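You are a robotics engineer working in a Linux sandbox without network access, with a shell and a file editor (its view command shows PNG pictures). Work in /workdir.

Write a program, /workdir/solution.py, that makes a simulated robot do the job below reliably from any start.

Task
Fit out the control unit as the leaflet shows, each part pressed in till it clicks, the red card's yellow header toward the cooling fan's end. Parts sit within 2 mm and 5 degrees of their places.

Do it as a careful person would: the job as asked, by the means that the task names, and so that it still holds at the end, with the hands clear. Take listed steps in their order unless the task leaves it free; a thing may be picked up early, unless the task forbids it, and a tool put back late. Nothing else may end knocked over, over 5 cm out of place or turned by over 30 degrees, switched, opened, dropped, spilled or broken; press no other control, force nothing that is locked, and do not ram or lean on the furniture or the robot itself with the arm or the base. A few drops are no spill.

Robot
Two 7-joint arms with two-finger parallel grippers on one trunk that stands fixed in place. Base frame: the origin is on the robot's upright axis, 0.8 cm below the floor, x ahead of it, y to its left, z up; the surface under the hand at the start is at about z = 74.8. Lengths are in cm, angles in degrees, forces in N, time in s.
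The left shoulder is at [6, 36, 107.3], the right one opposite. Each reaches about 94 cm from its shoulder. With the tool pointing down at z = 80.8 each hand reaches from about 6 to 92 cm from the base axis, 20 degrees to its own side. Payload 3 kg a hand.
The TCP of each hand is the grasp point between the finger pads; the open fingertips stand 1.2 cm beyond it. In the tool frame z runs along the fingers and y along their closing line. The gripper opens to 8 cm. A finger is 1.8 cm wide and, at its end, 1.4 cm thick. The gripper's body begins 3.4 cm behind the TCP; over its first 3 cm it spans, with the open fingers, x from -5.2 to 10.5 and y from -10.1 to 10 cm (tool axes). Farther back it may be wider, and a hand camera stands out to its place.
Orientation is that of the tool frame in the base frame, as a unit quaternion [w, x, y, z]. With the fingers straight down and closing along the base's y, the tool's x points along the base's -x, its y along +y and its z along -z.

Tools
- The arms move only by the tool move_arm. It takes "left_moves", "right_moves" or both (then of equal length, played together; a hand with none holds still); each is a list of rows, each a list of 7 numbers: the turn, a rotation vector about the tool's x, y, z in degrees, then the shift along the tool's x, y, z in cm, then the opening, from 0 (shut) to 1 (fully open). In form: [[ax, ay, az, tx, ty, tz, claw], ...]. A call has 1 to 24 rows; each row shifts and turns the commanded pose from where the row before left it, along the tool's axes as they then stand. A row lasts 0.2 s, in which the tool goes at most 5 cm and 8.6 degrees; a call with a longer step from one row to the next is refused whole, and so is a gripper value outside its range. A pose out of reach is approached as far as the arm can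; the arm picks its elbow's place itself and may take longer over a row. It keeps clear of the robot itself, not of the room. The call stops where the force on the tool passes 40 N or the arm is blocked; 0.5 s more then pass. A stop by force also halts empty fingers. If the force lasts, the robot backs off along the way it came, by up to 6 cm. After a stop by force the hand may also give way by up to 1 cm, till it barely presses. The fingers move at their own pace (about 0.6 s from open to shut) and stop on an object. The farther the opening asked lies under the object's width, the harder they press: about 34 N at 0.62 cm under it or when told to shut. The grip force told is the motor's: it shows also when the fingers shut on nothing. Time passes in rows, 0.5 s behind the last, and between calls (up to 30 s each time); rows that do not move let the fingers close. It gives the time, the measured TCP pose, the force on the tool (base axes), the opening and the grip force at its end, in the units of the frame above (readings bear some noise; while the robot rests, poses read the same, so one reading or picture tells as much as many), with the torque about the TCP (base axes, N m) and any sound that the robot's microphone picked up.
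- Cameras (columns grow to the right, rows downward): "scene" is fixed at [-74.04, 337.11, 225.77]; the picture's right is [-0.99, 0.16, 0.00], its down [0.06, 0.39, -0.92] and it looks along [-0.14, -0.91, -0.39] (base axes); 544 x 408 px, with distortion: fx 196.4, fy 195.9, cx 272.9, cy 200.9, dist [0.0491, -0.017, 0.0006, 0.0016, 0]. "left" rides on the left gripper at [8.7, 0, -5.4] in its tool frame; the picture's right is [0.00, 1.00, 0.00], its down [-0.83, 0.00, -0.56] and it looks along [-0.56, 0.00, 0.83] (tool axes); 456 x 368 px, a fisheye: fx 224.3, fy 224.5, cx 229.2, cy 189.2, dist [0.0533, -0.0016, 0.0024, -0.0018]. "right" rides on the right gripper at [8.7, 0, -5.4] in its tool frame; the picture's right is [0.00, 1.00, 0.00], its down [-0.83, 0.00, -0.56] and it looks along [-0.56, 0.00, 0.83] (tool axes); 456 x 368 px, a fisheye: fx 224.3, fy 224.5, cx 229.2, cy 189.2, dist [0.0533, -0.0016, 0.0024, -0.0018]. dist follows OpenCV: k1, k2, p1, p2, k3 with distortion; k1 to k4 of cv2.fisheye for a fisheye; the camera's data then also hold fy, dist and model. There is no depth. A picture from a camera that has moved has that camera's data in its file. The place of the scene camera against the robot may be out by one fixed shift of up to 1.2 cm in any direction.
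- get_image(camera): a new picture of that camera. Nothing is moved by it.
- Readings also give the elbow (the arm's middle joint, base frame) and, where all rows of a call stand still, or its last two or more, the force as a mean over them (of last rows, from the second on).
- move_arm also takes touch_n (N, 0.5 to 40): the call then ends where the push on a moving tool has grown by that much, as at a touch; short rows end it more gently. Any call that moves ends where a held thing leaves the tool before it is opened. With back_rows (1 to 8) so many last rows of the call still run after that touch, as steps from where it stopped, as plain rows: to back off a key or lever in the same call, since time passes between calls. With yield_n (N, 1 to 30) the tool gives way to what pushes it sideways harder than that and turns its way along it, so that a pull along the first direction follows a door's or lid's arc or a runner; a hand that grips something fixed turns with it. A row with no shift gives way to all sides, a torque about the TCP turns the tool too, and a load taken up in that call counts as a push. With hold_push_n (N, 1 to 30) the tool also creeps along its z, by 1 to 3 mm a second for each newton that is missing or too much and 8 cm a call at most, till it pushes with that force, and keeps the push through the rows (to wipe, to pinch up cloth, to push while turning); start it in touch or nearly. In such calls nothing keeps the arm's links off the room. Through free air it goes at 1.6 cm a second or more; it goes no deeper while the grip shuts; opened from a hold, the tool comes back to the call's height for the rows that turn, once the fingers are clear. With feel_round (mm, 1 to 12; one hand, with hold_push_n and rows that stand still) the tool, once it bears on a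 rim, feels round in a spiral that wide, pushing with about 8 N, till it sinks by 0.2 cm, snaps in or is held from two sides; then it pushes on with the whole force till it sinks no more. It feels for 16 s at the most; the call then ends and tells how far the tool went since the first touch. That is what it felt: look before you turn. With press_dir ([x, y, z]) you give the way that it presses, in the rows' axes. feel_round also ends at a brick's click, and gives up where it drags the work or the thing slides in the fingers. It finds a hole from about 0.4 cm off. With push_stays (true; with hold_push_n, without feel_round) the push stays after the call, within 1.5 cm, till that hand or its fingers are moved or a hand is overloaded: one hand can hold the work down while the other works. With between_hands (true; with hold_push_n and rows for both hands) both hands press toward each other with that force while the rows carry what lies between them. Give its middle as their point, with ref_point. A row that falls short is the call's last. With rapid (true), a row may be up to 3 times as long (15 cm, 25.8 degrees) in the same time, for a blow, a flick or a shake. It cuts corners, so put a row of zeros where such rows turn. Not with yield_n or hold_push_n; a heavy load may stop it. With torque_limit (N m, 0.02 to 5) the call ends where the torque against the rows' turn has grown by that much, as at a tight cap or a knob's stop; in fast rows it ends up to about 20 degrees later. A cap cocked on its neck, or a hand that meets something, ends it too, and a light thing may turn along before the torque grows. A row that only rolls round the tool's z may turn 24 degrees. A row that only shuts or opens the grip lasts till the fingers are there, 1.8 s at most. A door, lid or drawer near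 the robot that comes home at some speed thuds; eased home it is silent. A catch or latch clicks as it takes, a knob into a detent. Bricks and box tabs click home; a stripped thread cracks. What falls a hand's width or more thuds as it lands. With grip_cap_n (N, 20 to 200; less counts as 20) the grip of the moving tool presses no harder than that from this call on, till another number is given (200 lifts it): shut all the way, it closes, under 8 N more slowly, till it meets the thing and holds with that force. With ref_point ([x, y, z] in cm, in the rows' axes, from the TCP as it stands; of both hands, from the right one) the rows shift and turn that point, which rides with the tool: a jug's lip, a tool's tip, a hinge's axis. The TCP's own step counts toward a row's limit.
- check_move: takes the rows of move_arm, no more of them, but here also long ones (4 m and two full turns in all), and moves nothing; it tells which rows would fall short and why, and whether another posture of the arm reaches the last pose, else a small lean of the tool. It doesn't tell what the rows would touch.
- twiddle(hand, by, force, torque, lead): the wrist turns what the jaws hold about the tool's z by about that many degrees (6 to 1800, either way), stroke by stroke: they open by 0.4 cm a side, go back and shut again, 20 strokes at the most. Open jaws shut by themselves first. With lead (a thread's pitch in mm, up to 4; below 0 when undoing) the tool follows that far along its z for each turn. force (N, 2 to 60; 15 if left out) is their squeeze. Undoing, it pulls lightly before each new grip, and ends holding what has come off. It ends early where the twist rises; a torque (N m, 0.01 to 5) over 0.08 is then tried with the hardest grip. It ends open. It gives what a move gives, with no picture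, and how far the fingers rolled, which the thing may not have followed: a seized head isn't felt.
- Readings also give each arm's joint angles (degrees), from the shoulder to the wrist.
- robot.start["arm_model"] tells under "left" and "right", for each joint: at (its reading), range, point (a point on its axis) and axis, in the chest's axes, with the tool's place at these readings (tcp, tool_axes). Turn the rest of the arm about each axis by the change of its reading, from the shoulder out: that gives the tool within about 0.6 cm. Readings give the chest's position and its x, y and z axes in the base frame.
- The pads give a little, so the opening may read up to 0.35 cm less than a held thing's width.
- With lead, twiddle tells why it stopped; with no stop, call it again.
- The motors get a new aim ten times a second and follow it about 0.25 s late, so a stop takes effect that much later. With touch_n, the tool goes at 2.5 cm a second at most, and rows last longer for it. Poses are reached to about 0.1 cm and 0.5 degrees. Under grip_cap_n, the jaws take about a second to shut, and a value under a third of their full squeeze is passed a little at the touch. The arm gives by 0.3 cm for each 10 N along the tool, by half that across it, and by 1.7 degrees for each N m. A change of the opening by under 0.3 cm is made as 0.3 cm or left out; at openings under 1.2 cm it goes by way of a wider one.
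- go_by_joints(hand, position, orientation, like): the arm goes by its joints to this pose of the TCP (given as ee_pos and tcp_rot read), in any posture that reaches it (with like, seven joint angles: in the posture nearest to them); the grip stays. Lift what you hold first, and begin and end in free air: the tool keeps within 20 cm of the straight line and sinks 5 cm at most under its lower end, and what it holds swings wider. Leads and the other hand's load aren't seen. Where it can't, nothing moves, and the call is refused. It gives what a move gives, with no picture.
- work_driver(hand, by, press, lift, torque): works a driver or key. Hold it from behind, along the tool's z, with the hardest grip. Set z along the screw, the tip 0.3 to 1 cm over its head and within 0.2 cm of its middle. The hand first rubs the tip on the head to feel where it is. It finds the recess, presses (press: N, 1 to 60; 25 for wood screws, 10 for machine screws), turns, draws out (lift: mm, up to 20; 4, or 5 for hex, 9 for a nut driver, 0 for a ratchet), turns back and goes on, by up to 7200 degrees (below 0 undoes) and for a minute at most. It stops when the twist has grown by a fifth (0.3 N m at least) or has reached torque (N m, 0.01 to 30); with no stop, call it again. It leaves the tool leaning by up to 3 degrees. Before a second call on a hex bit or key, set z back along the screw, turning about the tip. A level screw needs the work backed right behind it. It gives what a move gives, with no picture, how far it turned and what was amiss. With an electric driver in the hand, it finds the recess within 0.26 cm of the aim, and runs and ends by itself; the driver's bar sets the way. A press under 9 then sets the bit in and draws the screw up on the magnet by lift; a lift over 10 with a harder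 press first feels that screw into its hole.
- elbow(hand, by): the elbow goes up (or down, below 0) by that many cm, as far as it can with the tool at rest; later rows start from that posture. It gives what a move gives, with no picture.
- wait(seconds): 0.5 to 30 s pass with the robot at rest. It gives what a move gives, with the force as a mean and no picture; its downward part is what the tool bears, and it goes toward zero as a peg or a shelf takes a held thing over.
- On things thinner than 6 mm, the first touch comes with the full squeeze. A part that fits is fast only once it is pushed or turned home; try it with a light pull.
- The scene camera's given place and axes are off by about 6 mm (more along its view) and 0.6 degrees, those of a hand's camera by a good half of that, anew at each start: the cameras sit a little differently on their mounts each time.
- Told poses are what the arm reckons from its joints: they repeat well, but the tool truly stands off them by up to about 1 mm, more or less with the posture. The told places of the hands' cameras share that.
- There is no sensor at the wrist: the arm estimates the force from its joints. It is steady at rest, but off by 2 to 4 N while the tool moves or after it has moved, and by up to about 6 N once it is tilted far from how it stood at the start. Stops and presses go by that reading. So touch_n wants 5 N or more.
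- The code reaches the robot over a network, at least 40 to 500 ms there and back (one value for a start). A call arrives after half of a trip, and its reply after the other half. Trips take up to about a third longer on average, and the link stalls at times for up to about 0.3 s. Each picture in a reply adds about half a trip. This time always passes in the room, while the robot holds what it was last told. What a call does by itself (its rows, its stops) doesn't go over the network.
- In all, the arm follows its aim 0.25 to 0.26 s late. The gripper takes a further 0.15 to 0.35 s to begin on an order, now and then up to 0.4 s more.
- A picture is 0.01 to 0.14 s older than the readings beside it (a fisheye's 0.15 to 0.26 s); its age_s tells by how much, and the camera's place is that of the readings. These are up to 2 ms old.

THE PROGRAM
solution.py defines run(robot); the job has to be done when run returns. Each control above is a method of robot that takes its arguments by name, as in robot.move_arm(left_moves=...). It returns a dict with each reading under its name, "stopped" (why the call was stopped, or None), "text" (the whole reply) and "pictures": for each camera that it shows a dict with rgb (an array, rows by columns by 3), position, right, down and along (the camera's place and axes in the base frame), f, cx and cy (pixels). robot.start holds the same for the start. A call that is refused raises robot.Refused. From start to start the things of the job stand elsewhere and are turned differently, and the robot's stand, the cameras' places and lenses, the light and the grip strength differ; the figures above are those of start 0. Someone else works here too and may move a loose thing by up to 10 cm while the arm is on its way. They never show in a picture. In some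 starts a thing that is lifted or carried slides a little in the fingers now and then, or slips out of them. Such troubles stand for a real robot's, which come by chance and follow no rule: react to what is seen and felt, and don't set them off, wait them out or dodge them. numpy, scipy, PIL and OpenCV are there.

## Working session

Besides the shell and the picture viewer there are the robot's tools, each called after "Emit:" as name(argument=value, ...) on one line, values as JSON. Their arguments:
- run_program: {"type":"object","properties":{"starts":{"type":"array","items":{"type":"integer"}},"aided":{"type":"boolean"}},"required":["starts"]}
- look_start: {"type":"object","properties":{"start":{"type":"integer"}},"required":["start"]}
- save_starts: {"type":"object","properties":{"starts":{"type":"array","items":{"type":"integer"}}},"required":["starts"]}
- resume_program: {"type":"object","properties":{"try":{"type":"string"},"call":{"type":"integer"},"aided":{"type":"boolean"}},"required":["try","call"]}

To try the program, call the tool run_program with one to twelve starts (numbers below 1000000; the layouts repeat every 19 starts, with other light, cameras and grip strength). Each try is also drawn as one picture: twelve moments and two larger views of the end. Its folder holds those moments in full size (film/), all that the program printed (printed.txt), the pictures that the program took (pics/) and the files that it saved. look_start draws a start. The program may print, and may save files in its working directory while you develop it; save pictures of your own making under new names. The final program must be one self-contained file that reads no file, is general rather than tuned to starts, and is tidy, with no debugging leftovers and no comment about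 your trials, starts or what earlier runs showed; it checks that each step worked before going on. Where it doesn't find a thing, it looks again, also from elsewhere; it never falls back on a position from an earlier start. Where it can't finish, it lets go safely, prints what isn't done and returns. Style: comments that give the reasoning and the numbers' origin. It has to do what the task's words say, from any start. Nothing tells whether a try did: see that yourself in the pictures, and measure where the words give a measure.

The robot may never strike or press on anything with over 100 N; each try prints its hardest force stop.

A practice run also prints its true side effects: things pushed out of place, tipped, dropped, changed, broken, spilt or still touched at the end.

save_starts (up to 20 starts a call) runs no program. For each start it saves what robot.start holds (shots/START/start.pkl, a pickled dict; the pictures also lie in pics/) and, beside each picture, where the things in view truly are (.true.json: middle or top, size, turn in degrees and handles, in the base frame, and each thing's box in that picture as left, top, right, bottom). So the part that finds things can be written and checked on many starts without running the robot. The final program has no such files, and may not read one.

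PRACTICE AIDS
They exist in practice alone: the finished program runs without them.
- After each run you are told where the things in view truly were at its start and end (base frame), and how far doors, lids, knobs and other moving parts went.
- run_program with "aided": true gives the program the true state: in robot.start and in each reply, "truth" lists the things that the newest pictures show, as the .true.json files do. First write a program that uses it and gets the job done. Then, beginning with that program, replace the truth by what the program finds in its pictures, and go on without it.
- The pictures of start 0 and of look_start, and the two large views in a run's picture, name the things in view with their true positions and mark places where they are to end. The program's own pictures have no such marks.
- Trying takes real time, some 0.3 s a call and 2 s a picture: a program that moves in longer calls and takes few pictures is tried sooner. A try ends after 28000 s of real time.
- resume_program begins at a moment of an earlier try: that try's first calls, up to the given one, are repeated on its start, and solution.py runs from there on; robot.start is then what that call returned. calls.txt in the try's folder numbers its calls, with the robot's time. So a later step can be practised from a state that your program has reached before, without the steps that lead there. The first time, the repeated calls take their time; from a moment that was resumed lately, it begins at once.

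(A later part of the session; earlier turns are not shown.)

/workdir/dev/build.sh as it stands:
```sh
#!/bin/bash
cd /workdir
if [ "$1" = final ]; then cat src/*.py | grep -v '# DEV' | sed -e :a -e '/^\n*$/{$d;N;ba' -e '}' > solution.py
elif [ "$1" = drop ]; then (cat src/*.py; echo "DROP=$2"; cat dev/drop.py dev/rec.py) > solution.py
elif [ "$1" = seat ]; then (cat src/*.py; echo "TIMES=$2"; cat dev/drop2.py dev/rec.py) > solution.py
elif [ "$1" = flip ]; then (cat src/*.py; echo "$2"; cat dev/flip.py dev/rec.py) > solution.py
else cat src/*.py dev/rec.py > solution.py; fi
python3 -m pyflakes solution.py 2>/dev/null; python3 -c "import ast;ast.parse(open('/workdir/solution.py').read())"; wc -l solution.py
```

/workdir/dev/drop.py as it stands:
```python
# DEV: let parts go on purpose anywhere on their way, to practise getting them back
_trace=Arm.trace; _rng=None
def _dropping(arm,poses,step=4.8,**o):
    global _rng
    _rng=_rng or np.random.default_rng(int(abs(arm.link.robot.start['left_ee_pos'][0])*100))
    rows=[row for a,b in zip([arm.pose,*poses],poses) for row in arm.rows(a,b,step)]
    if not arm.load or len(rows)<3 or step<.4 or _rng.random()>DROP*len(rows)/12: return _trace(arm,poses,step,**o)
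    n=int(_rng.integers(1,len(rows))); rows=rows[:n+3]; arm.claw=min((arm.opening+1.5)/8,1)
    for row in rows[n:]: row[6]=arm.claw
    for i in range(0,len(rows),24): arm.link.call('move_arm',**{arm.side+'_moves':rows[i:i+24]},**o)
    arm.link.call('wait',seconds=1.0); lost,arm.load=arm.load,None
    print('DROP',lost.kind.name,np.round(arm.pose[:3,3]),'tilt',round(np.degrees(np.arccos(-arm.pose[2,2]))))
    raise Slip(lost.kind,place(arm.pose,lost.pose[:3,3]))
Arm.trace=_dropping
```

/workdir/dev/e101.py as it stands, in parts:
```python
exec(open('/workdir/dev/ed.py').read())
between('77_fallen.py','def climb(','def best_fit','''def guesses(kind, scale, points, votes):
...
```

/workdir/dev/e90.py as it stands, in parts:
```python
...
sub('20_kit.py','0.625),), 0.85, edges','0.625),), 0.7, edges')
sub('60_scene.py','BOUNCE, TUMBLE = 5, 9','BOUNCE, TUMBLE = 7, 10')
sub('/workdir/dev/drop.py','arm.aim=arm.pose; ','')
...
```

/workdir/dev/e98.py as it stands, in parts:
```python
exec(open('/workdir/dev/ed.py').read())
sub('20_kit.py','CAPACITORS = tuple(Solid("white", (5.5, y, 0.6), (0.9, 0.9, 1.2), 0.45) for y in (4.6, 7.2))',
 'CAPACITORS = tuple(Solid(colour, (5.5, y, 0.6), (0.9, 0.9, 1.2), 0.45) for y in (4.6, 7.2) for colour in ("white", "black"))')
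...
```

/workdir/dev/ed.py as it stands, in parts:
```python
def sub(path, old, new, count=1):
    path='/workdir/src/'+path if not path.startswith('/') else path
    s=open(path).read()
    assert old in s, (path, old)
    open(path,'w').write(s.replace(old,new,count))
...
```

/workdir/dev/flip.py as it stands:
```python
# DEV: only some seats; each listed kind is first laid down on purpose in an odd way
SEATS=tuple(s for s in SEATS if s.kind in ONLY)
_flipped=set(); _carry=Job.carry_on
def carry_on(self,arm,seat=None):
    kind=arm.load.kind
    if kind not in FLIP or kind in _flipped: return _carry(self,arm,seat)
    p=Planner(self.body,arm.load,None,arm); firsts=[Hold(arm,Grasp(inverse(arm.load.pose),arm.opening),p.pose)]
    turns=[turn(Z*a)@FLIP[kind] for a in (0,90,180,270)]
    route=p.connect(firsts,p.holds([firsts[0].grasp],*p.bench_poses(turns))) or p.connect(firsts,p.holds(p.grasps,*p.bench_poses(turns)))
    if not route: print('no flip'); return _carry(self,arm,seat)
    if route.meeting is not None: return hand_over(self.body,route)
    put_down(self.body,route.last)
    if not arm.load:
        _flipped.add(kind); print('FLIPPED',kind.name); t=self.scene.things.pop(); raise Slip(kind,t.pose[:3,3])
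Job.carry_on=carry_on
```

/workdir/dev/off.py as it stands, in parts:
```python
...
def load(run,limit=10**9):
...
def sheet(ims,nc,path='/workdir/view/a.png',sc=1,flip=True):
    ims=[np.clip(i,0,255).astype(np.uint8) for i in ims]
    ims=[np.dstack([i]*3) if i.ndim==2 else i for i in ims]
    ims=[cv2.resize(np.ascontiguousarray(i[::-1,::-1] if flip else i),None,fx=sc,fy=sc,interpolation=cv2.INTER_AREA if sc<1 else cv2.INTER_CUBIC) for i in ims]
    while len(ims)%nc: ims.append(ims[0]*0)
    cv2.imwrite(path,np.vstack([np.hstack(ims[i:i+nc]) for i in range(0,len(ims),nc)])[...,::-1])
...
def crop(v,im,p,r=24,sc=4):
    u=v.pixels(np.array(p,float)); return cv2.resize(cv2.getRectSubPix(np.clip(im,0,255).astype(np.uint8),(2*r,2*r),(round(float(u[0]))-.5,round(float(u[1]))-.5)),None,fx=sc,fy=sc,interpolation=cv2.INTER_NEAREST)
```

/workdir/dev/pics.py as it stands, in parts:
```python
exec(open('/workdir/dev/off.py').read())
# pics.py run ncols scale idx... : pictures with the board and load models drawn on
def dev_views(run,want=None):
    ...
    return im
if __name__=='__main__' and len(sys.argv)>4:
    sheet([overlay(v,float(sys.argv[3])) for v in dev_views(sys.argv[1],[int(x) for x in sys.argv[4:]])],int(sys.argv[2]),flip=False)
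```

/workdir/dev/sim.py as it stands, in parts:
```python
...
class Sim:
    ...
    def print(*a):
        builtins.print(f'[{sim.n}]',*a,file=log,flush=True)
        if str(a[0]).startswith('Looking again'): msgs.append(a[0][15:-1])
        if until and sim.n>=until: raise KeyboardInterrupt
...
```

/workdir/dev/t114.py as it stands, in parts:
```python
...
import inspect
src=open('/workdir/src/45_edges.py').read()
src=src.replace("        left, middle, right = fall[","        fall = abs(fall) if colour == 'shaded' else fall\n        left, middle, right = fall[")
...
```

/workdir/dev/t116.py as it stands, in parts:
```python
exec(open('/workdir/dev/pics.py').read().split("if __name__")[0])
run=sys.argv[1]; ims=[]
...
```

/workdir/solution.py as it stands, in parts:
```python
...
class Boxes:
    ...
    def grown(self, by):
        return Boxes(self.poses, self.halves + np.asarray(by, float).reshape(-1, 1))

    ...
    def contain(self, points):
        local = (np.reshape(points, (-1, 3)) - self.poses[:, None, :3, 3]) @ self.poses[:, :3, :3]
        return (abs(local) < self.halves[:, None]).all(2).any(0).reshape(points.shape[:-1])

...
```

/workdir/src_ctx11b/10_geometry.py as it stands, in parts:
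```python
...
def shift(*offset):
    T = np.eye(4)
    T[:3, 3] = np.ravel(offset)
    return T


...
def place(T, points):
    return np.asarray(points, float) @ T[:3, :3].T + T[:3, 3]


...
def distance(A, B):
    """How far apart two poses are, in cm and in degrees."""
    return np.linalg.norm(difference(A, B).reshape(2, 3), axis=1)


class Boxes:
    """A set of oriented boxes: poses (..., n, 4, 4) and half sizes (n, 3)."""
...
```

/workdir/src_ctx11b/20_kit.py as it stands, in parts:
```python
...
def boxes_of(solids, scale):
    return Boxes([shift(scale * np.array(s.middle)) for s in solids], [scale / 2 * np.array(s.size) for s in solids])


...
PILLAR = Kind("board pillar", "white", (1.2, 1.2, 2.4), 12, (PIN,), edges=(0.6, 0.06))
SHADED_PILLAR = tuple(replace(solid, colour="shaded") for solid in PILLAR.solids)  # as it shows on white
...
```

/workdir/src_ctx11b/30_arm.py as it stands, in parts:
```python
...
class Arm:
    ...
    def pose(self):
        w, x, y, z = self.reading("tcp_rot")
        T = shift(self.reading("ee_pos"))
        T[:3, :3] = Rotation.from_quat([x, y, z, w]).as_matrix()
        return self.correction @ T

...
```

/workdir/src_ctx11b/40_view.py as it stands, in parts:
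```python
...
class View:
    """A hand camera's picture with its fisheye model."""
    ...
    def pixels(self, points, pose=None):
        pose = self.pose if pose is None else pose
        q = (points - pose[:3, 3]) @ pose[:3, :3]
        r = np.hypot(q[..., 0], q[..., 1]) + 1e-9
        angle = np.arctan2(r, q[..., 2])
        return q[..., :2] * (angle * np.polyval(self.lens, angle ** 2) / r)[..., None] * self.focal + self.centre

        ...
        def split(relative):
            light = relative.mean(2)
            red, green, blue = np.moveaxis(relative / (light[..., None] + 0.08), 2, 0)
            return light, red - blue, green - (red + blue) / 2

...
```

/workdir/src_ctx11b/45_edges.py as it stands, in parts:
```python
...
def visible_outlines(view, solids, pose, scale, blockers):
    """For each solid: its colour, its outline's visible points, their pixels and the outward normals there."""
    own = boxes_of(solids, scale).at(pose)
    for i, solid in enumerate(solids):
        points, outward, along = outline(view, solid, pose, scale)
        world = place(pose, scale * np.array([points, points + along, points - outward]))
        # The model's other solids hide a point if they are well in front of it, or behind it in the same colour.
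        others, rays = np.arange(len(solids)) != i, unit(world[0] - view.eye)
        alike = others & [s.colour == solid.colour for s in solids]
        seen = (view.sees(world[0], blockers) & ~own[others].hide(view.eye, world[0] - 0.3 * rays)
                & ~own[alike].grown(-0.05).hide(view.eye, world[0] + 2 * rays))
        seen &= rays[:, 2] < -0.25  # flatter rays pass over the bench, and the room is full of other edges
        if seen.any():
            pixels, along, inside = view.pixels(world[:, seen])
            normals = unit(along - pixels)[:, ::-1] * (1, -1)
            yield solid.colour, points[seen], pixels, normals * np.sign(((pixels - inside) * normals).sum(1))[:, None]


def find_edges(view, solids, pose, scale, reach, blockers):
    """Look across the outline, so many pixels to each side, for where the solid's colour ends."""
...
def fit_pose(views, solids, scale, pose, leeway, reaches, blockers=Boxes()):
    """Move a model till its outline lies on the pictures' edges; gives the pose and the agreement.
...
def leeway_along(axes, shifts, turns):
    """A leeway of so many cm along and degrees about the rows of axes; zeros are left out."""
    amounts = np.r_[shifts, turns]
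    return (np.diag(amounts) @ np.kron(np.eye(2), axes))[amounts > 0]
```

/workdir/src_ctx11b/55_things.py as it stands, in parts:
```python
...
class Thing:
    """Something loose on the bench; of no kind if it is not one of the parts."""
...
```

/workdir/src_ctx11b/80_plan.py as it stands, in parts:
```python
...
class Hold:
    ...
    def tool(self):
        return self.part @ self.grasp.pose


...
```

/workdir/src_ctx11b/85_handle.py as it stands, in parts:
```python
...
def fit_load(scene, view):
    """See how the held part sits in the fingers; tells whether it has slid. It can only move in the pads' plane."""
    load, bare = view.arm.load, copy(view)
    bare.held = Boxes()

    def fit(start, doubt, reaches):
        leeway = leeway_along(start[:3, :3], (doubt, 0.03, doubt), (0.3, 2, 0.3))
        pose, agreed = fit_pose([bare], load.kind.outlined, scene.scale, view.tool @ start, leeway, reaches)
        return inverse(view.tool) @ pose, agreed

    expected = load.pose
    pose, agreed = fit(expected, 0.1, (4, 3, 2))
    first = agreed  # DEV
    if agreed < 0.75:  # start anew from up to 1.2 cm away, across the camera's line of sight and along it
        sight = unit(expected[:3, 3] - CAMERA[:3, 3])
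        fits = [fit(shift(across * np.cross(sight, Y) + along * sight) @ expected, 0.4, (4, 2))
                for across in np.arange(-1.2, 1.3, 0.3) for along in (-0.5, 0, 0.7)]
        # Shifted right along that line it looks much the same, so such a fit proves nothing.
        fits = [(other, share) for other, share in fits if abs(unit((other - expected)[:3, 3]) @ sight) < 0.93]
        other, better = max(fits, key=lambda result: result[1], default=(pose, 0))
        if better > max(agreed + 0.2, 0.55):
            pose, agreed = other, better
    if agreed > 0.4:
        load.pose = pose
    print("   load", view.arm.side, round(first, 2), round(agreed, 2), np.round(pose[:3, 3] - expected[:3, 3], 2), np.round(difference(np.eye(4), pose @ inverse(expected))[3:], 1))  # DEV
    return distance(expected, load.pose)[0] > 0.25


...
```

```bash
cd /workdir && cat > dev/t120.py <<'EOF'
exec(open('/workdir/dev/pics.py').read().split("if __name__")[0])
ims=[]
for spec in sys.argv[1:]:
    run,idx=spec.split(':')
    for v in dev_views(run,[int(x) for x in idx.split(',')]):
        L=v.arm.load; b=copy(v); b.held=Boxes(); c=place(v.tool,np.array([0,0,1.0]))
        im=crop(v,v.rgb,c,48,2.5); u=np.round(v.pixels(c))
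        for _,_,px,_ in visible_outlines(b,L.kind.outlined,v.tool@L.pose,v.scene.scale,Boxes()):
            for p in px: cv2.circle(im,tuple(np.round((p-u+48+.5)*2.5).astype(int).tolist()),1,(255,0,0),-1)
        im=np.ascontiguousarray(im[::-1,::-1]); cv2.putText(im,str(v.index),(4,18),0,.6,(255,255,0),2); ims.append(im)
        print(run,v.index,np.round(L.pose[:3,3],2),np.round(L.pose[:3,2],2))
sheet(ims,min(5,len(ims)),flip=False)
EOF
python3 dev/t120.py 045_start243:483,486,489,498,510 042_start235:507,542 042_start236:479 042_start240:379,454
```

```text
045_start243 483 [0.54 0.   1.46] [-0.5   0.   -0.86]
045_start243 486 [1.12 0.   1.47] [-0.5  -0.   -0.86]
045_start243 489 [ 1.05 -0.    0.9 ] [-0.5   0.   -0.86]
045_start243 498 [ 1.05 -0.    0.91] [-0.5   0.   -0.86]
045_start243 510 [ 1.05 -0.    0.91] [-0.5   0.   -0.86]
042_start235 507 [-1.16 -0.    0.77] [-1. -0.  0.]
042_start235 542 [-1.15 -0.    0.76] [-1. -0.  0.]
042_start236 479 [-1.08 -0.    0.78] [-1.  0. -0.]
042_start240 379 [-1.13 -0.    0.86] [-1. -0.  0.]
042_start240 454 [-1.19 -0.    0.82] [-1. -0.  0.]
```

View /workdir/view/a.png

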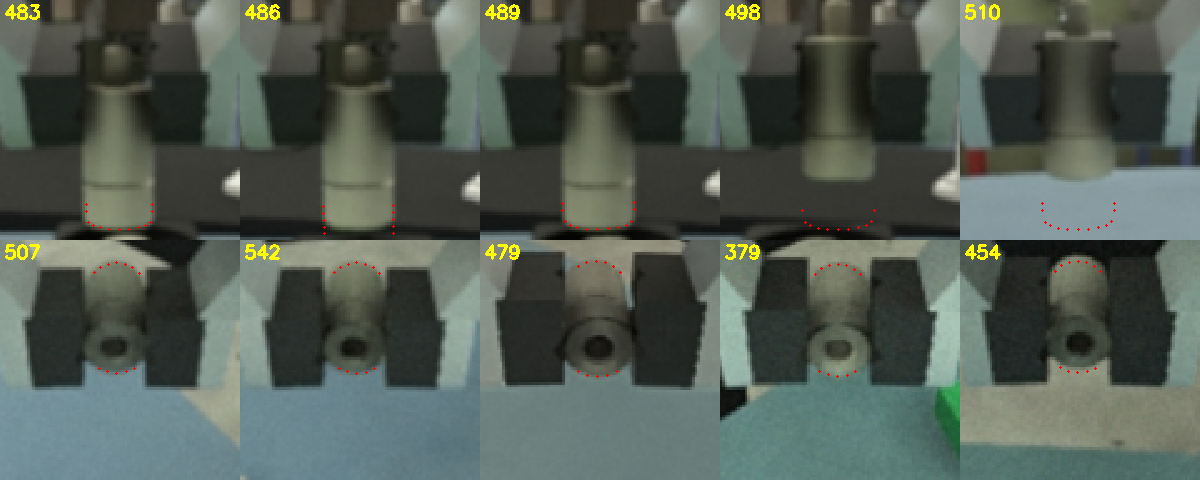

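```bash
cd /workdir && cat > dev/t121.py <<'EOF'
exec(open('/workdir/dev/pics.py').read().split("if __name__")[0])
out=[]
for d in sorted(sum([glob.glob(f'/workdir/runs/{r}_start*') for r in ('034','036','039','042','045')],[])):
    run=os.path.basename(d)
    want=[int(l.split(']')[0][1:]) for l in open(d+'/log.txt') if '   load ' in l]
    for v in dev_views(run,want):
        if v.arm.load and v.arm.load.kind is PILLAR:
            out.append(dict(run=run,index=v.index,rgb=v.rgb.astype(np.uint8),scale=v.scene.scale,load=v.arm.load.pose,palette=v.arm.palette,
                 **{k:getattr(v,k) for k in('opening','pose','tool','focal','centre','lens')}))
for k in range(0,len(out),60): pickle.dump(out[k:k+60],open(f'/tmp/pil{k//60}.pkl','wb'))
print(len(out))
EOF
time python3 dev/t121.py
cat > dev/t122.py <<'EOF'
exec(open('/workdir/dev/off.py').read())
from types import SimpleNamespace as NS
import builtins
def pil_views():
    for f in sorted(glob.glob('/tmp/pil*.pkl')):
        for d in pickle.load(open(f,'rb')):
            v=View.__new__(View); v.__dict__.update(d); v.rgb=d['rgb'].astype(np.float32); v.known={}; v.held=Boxes()
            v.arm=NS(palette=d['palette'],side='',load=Thing(PILLAR,d['load'],boxes_of(PILLAR.solids,d['scale']),{})); yield v
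def group(v):
    return (int(round(np.degrees(np.arctan2(v.load[0,2],-v.load[2,2]))/15)*15), int(round(np.degrees(np.arcsin(-v.tool[2,0]))/15)*15))
if __name__=='__main__' and len(sys.argv)>1:
    import collections
    src=open('/workdir/src/45_edges.py').read()
    res=collections.defaultdict(list)
    vs=list(pil_views())
    for flat in (0,1):
        if flat: exec(src.replace('rays[:, 2] < -0.25','True'))
        for j,solids in enumerate((PILLAR.solids,SHADED_PILLAR)):
            for v in vs:
                p,a=fit_pose([v],solids,v.scale,v.tool@v.load,leeway_along(v.load[:3,:3],(.1,.03,.1),(.3,2,.3)),(4,3,2))
                n=find_edges(v,solids,p,v.scale,2,Boxes()).sought
                res[group(v),flat,j].append((a,n,distance(p,v.tool@v.load)[0]))
                v.known={}; v.__dict__.pop('tints',None)
    for g in sorted({k[0] for k in res}):
        print(g,len(res[g,0,0]),*[f'| a10 {np.percentile(r[:,0],10):.2f} a50 {np.median(r[:,0]):.2f} n {np.median(r[:,1]):.0f} d90 {np.percentile(r[:,2],90):.2f}' for r in (np.array(res[g,f,j]) for f in(0,1) for j in(0,1))])
EOF
time python3 dev/t122.py x
```

```text
421
(-105, 15) 6 | a10 0.25 a50 0.32 n 7 d90 0.05 | a10 0.23 a50 0.25 n 7 d90 0.05 | a10 0.28 a50 0.45 n 12 d90 0.08 | a10 0.23 a50 0.30 n 12 d90 0.08
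(-90, 0) 168 | a10 0.35 a50 0.55 n 12 d90 0.09 | a10 0.30 a50 0.55 n 12 d90 0.08 | a10 0.35 a50 0.55 n 12 d90 0.09 | a10 0.30 a50 0.55 n 12 d90 0.08
(-75, -30) 1 | a10 1.00 a50 1.00 n 47 d90 0.05 | a10 0.65 a50 0.65 n 46 d90 0.02 | a10 1.00 a50 1.00 n 47 d90 0.05 | a10 0.65 a50 0.65 n 46 d90 0.02
(-75, -15) 4 | a10 0.55 a50 0.60 n 20 d90 0.07 | a10 0.49 a50 0.73 n 20 d90 0.12 | a10 0.55 a50 0.60 n 20 d90 0.07 | a10 0.49 a50 0.73 n 20 d90 0.12
(-75, 0) 1 | a10 0.89 a50 0.89 n 45 d90 0.10 | a10 0.96 a50 0.96 n 45 d90 0.10 | a10 0.89 a50 0.89 n 45 d90 0.10 | a10 0.96 a50 0.96 n 45 d90 0.10
(-60, -30) 6 | a10 0.56 a50 0.83 n 30 d90 0.06 | a10 0.52 a50 0.75 n 30 d90 0.06 | a10 0.56 a50 0.83 n 30 d90 0.06 | a10 0.52 a50 0.75 n 30 d90 0.06
(-60, 0) 1 | a10 0.98 a50 0.98 n 45 d90 0.05 | a10 0.67 a50 0.67 n 45 d90 0.03 | a10 0.98 a50 0.98 n 45 d90 0.05 | a10 0.67 a50 0.67 n 45 d90 0.03
(-30, 0) 2 | a10 0.98 a50 0.99 n 41 d90 0.05 | a10 0.89 a50 0.94 n 41 d90 0.05 | a10 0.98 a50 0.99 n 41 d90 0.05 | a10 0.89 a50 0.94 n 41 d90 0.05
(-30, 30) 7 | a10 0.00 a50 0.40 n 13 d90 0.06 | a10 0.00 a50 0.45 n 13 d90 0.06 | a10 0.29 a50 0.37 n 60 d90 0.15 | a10 0.42 a50 0.69 n 57 d90 0.10
(-15, -30) 1 | a10 0.91 a50 0.91 n 44 d90 0.02 | a10 0.75 a50 0.75 n 44 d90 0.02 | a10 0.91 a50 0.91 n 44 d90 0.02 | a10 0.75 a50 0.75 n 44 d90 0.02
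(-15, 15) 27 | a10 0.17 a50 0.63 n 29 d90 0.10 | a10 0.65 a50 0.84 n 30 d90 0.10 | a10 0.16 a50 0.59 n 42 d90 0.10 | a10 0.65 a50 0.81 n 42 d90 0.10
(0, 0) 149 | a10 0.71 a50 0.87 n 30 d90 0.11 | a10 0.62 a50 0.84 n 30 d90 0.11 | a10 0.71 a50 0.87 n 30 d90 0.11 | a10 0.62 a50 0.84 n 30 d90 0.11
(15, -15) 1 | a10 0.73 a50 0.73 n 22 d90 0.14 | a10 0.68 a50 0.68 n 22 d90 0.14 | a10 0.73 a50 0.73 n 22 d90 0.14 | a10 0.68 a50 0.68 n 22 d90 0.14
(45, -45) 3 | a10 0.43 a50 0.55 n 12 d90 0.09 | a10 0.35 a50 0.35 n 12 d90 0.05 | a10 0.43 a50 0.55 n 12 d90 0.09 | a10 0.35 a50 0.35 n 12 d90 0.05
(60, 0) 2 | a10 0.53 a50 0.66 n 44 d90 0.11 | a10 0.60 a50 0.70 n 44 d90 0.11 | a10 0.53 a50 0.66 n 44 d90 0.11 | a10 0.60 a50 0.70 n 44 d90 0.11
(75, 15) 2 | a10 0.67 a50 0.74 n 49 d90 0.14 | a10 0.58 a50 0.70 n 48 d90 0.08 | a10 0.67 a50 0.74 n 49 d90 0.14 | a10 0.58 a50 0.70 n 48 d90 0.08
(90, 0) 18 | a10 0.64 a50 0.74 n 46 d90 0.10 | a10 0.35 a50 0.47 n 45 d90 0.11 | a10 0.64 a50 0.74 n 46 d90 0.10 | a10 0.35 a50 0.47 n 45 d90 0.11
(105, -15) 6 | a10 0.04 a50 0.41 n 23 d90 0.06 | a10 0.04 a50 0.38 n 23 d90 0.06 | a10 0.04 a50 0.41 n 23 d90 0.06 | a10 0.04 a50 0.38 n 23 d90 0.06
(105, 0) 2 | a10 0.60 a50 0.75 n 45 d90 0.07 | a10 0.39 a50 0.49 n 45 d90 0.07 | a10 0.60 a50 0.75 n 45 d90 0.07 | a10 0.39 a50 0.49 n 45 d90 0.07
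(120, -30) 5 | a10 0.77 a50 0.84 n 50 d90 0.08 | a10 0.56 a50 0.62 n 50 d90 0.07 | a10 0.77 a50 0.84 n 50 d90 0.08 | a10 0.56 a50 0.62 n 50 d90 0.07
(120, 0) 1 | a10 0.84 a50 0.84 n 44 d90 0.09 | a10 0.86 a50 0.86 n 44 d90 0.09 | a10 0.84 a50 0.84 n 44 d90 0.09 | a10 0.86 a50 0.86 n 44 d90 0.09
(135, 0) 1 | a10 0.89 a50 0.89 n 44 d90 0.05 | a10 0.56 a50 0.56 n 44 d90 0.04 | a10 0.89 a50 0.89 n 44 d90 0.05 | a10 0.56 a50 0.56 n 44 d90 0.04
(150, 0) 5 | a10 0.64 a50 0.95 n 44 d90 0.07 | a10 0.54 a50 0.64 n 44 d90 0.04 | a10 0.64 a50 0.95 n 44 d90 0.07 | a10 0.54 a50 0.64 n 44 d90 0.04
(165, 0) 1 | a10 0.93 a50 0.93 n 42 d90 0.10 | a10 0.98 a50 0.98 n 42 d90 0.09 | a10 0.93 a50 0.93 n 42 d90 0.10 | a10 0.98 a50 0.98 n 42 d90 0.09
(180, 0) 1 | a10 0.80 a50 0.80 n 44 d90 0.05 | a10 0.86 a50 0.86 n 44 d90 0.05 | a10 0.80 a50 0.80 n 44 d90 0.05 | a10 0.86 a50 0.86 n 44 d90 0.05
real	0m11.506s
user	0m9.944s
sys	0m1.402s

real	1m8.136s
user	1m4.696s
sys	0m2.500s
```

```bash
cd /workdir && cat > dev/t123.py <<'EOF'
import sys; A=sys.argv[1:]; sys.argv=['x']
exec(open('/workdir/dev/t122.py').read())
import collections
E=open('/workdir/src/45_edges.py').read(); H='\n'.join(l for l in open('/workdir/src/85_handle.py').read().split('\n') if '# DEV' not in l)
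vs=[v for v in pil_views() if not (v.run=='045_start243' and v.index>483)]
lean=[v for v in vs if group(v) in((-30,30),(-15,15))]; up=[v for v in vs if group(v)==(0,0)][::5]
for name in A:
    e,h=E,H
    if 'F' in name: e=e.replace('rays[:, 2] < -0.25','True')
    if 'S' in name: h=h.replace('load.kind.outlined, scene.scale, view.tool','SHADED_PILLAR, scene.scale, view.tool')
    exec(e); exec(h)
    for label,S in(('lean',lean),('up',up)):
        rng=np.random.default_rng(1); c=collections.Counter()
        for v in S:
            sc=NS(scale=v.scale); v.arm.load.pose=v.load
            if fit_load(sc,v): c['jump']+=1; print('  jump',v.run,v.index,np.round((v.arm.load.pose-v.load)[:3,3],2))
            true=v.arm.load.pose
            for _ in range(2):
                a=rng.uniform(0,6.28); v.arm.load.pose=shift(rng.uniform(.4,1)*np.array([np.cos(a),0,np.sin(a)]))@true
                fit_load(sc,v); c['ok' if distance(v.arm.load.pose,true)[0]<.3 else 'bad']+=1
        print(name,label,len(S),dict(c),flush=True)
EOF
(python3 dev/t123.py W S > /tmp/a.txt & python3 dev/t123.py SF WF > /tmp/b.txt; wait); cat /tmp/a.txt /tmp/b.txt
```

```text
  jump 045_start243 483 [0.58 0.   0.  ]
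W lean 30 {'bad': 37, 'ok': 23, 'jump': 1}
W up 29 {'ok': 43, 'bad': 15}
  jump 045_start243 483 [0.43 0.01 0.18]
S lean 30 {'bad': 23, 'ok': 37, 'jump': 1}
S up 29 {'ok': 46, 'bad': 12}
SF lean 30 {'bad': 19, 'ok': 41}
SF up 29 {'ok': 46, 'bad': 12}
WF lean 30 {'bad': 38, 'ok': 22}
WF up 29 {'ok': 43, 'bad': 15}
```

```bash
cd /workdir && cat > /tmp/p.py <<'EOF'
exec(open('/workdir/dev/ed.py').read())
sub('45_edges.py','''        seen &= rays[:, 2] < -0.25  # flatter rays pass over the bench, and the room is full of other edges
''','''        if solid.colour != "shaded":  # flat rays pass over the bench, and the room is full of other colours
            seen &= rays[:, 2] < -0.25
''')
sub('85_handle.py','''    bare.held = Boxes()
''','''    bare.held = Boxes()
    # Where the hand leans toward its camera, that sees a pillar's unlit side, which does not look white.
    solids = SHADED_PILLAR if load.kind is PILLAR and view.tool[2, 0] < -0.15 else load.kind.outlined
''')
sub('85_handle.py','fit_pose([bare], load.kind.outlined,','fit_pose([bare], solids,')
EOF
python3 /tmp/p.py; python3 dev/t123.py W; cat src/80_plan.py | sed -n 1,12p; sed -n 1,40p src/10_geometry.py
```

```text
W lean 30 {'bad': 19, 'ok': 41}
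W up 29 {'ok': 43, 'bad': 15}
# ------------------------------------------------------------------- planning

PLAY, TIGHT_PLAY = 0.6, 0.3  # between each finger and a part that it passes
RUN_UP = 11  # the hands meet and part along their fingers, from beyond each other's bulk
PAD_POINTS = np.array(list(itertools.product(np.linspace(-PAD, PAD, 9), [0], np.linspace(-0.4, FINGERTIP, 9))))
AXES = [sign * axis for axis in (X, Y, Z) for sign in (1, -1)]
SQUARE_TURNS = [frame(x, z) for x, z in itertools.product(AXES, AXES) if x @ z == 0]


@dataclass(eq=False)
class Grasp:
    pose: np.ndarray  # of the tool, in the part's frame
"""Fit out the control unit as its leaflet shows.

The hand cameras find the board and are calibrated on it. Then each part, in
the leaflet's order, is looked at from close by, picked up, turned upright by
passing it from hand to hand (the hand is too bulky to tip by 90 degrees next
to the bench), lined up with its socket by sight and pressed in till it clicks.

Lengths are in cm, angles in degrees, forces in N; poses are 4 x 4 matrices.
"""
import itertools
from copy import copy
from dataclasses import dataclass, replace
from functools import cached_property, partial

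import cv2
import numpy as np
from scipy.ndimage import gaussian_filter, gaussian_filter1d, map_coordinates
from scipy.optimize import least_squares
from scipy.sparse.csgraph import dijkstra
from scipy.spatial.transform import Rotation


class Trouble(Exception):
    """A step did not work out; the caller may look again and repeat it."""


class Slip(Trouble):
    """A part fell out of the fingers at this point."""

    def __init__(self, kind, point):
        super().__init__(f"the {kind.name} slipped out of the fingers")
        self.kind, self.point = kind, point


# ------------------------------------------------------------------ geometry

RANDOM = np.random.default_rng(0)
X, Y, Z = np.eye(3)
CORNERS = np.array(list(itertools.product((-1.0, 1.0), repeat=3)))
```

```bash
cd /workdir && dev/build.sh final && python3 dev/lint.py; awk 'length>120{print FILENAME": "FNR": "length}' solution.py; grep -n "DEV\|open(\|pickle\|truth\|import os\|start [0-9]\|trial\|earlier run" solution.py; grep -n "print(" solution.py; diff <(cat src_ctx11/*.py | grep -v '# DEV') solution.py | grep '^>' | cut -c1-125
```

```text
2408 solution.py
unused top []
unused attrs set()
['print(f"Looking for it: {slip}.")', 'print(f"Looking again: {trouble}.")', 'print(f"At the end: {trouble}.")', 'print(f"The {seat.kind.name} is in.")', 'print("Not fitted: " + ", ".join(kind.name for kind in missing) if missing else "All parts']
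['# measured on the board at each run.', 'cut: np.ndarray  # where that outline runs along a known thing, which may hide more of it']
1609:            trials = poses.copy()
1610:            trials[:, :3, 3] += steps[:, :3]
1611:            trials[:, :3, :3] = Rotation.from_rotvec(steps[:, 3:], degrees=True).as_matrix() @ poses[:, :3, :3]
1612:            tried = score(trials)
1613:            poses[tried > scores], scores = trials[tried > scores], np.maximum(tried, scores)
1925:            trials = [(grasp, row) for row in numbers if (grasp := makeshift_grasp(self.thing, self.scene.scale, row))]
1926:            tools = np.array([self.pose @ grasp.pose for grasp, _ in trials])
1928:            grasps, best = zip(*(trials[i] for i in np.argsort(strains + [fault(grasp) for grasp, _ in trials])[:25]))
881:def footprint(solids, margin=0.0):
906:    black, green = (footprint([s for s in SOCKETS if s.family == family]) for family in ("black", "green"))
907:    surround = footprint([CHASSIS], 2) - footprint([CHASSIS], 0.5)
908:    weights = 4 * surround, black - footprint([CHASSIS]), (green - black) / 2
919:    score, pose, scale = best_match(maps, (footprint(REST) - footprint(REST, 2), -footprint(REST)), height, SCALES)
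2379:                print(f"Looking for it: {slip}.")
2383:                print(f"Looking again: {trouble}.")
2395:                print(f"At the end: {trouble}.")
2404:            print(f"The {seat.kind.name} is in.")
2408:    print("Not fitted: " + ", ".join(kind.name for kind in missing) if missing else "All parts are fitted.")
> SHADED_PILLAR = tuple(replace(solid, colour="shaded") for solid in PILLAR.solids)  # as it shows on white
>         if colour in ("pale", "shaded", "dark"):
>             return np.log(self.rgb.mean(2) + 15) * (-1 if colour == "dark" else 1)
>         if solid.colour != "shaded":  # flat rays pass over the bench, and the room is full of other colours
>             seen &= rays[:, 2] < -0.25
>         if colour == "shaded":  # it is lighter than its ground here and darker there
>             fall = abs(fall)
>         uneven = ~off_board | self.rest.grown(1.5).contain(points - Z)
>         self.loss = np.select([(self.top == 0) | (GRID[..., 0] > 90), cluttered, uneven], [100.0, 25, 15], 1)
>         for _ in range(3):  # the first move after a held push falls short by as much as the arm gave under it
>     on_white = thing.kind is PILLAR and scene.rest[:1].grown(0.9).contain(thing.pose[:3, 3])
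>     solids = SHADED_PILLAR if on_white else thing.kind.outlined
>     return fit_pose(views, solids, scene.scale, thing.pose, leeway, reaches, scene.obstacles(but=thing))
>         if agreed < 0.45 and len(views) > 1:  # a pillar's faint outline gives 0.5 or more, a label or the floor less
> def found(scene, kind, pose, views):
>     """Add a part that these pictures show in this pose to the scene's things."""
>     if kind is PILLAR:  # of all its turns about its axis, the one in which the usual grasps come from above
>         pose = frame(Z + 0.01 * X, pose[:3, 2], pose[:3, 3])
>     if kind is CARD:
>         pose = card_on_right_face(pose, scene.scale, views)
>     scene.things.append(Thing(kind, pose, boxes_of(kind.solids, scene.scale), {kind: 0.0}, views))
>     return scene.things[-1]
> 
> 
>     return found(scene, kind, pose, views)
> def pillar_on_rest(body):
>     """The pillar that lies on the strip of the card's rest, or None. White on white, it shows only by its shading."""
>     scene, strip = body.scene, body.scene.rest.poses[0]
>     views = look_round(body, PILLAR, strip[:3, 3], 5)
>     blockers = scene.unit_boxes() + scene.rest.grown(-0.2) + scene.loose_boxes(parts_only=True)
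> 
>     def rough(pose):
>         edges = [find_edges(view, SHADED_PILLAR[:1], pose, scene.scale, 2, blockers) for view in views]
>         return agreement(edges, pose, scene.scale)
> 
>     def fine(pose):
>         leeway = leeway_along(pose[:3, :3], (0.4, 0.4, 0.1), (0, 0, 12))
>         return fit_pose(views, SHADED_PILLAR, scene.scale, pose, leeway, (4, 3, 2), blockers)
> 
>     ways = itertools.product(np.linspace(-1.8, 1.8, 9), np.linspace(-1.2, 1.2, 7), range(0, 360, 20))
>     level = (REST[0].size[2] + PILLAR.size[0]) / 2
>     poses = [strip @ shift(scene.scale * np.array([x, y, level])) @ turn(Z * yaw) @ turn(-Y * 90) for x, y, yaw in ways]
>     pose, agreed = max(map(fine, sorted(poses, key=rough)[-20:]), key=lambda fit: fit[1])
>     return found(scene, PILLAR, pose, views) if agreed > 0.45 else None  # the rest's own edges give about 0.35
> 
> 
> PRESS = 30   # N; push fits take up to about 25 N
> FIRM = 40    # N, the arm's own limit; for a stiff catch, to which the friction in the socket adds
>     # Where the hand leans toward its camera, that sees a pillar's unlit side, which does not look white.
>     solids = SHADED_PILLAR if load.kind is PILLAR and view.tool[2, 0] < -0.15 else load.kind.outlined
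>         pose, agreed = fit_pose([bare], solids, scene.scale, view.tool @ start, leeway, reaches)
>     def press(force):  # the arm gives by 0.3 cm for each 10 N, so in such short rows the late stop adds only some 5 N
>         arm.move(raised(arm.pose, -2.8), step=0.12, touch_n=force)
>         press(PRESS)
>             press(PRESS)
>             if not clicked():
>                 press(FIRM)
>         self.slips = []      # the latest first
>     def retrieve(self, slip):
>         kind, centre = slip.kind, np.r_[slip.point[:2], self.scene.height + 2]
>         places = [slip.point for slip in self.slips if slip.kind is kind]
>         if not thing and kind is PILLAR and scene.rest.grown(BOUNCE).contain(centre):
>             thing = pillar_on_rest(self.body)
>         self.tried, self.ruled_out, self.searches = [], [], 0
>                 self.slips.insert(0, slip)
>                 recover = partial(self.retrieve, slip)
```

```bash
cd /workdir && cat > /tmp/p.py <<'EOF'
exec(open('/workdir/dev/ed.py').read())
sub('60_scene.py','self.rest.grown(1.5).contain(points - Z)','self.rest.grown(2).contain(points)')
sub('20_kit.py','  # as it shows on white','  # on white, or unlit')
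sub('85_handle.py',"    # Where the hand leans toward its camera, that sees a pillar's unlit side, which does not look white.","    # With the hand leaning toward it, the camera sees a pillar's unlit side, which does not look white.")
EOF
python3 /tmp/p.py; dev/build.sh final && python3 dev/lint.py | head -2; awk 'length>120{print FNR": "length}' solution.py; cp solution.py final_a.py.bak; md5sum solution.py
```

```text
2408 solution.py
unused top []
unused attrs set()
201518f0986d4dbb818112264186209e  solution.py
```

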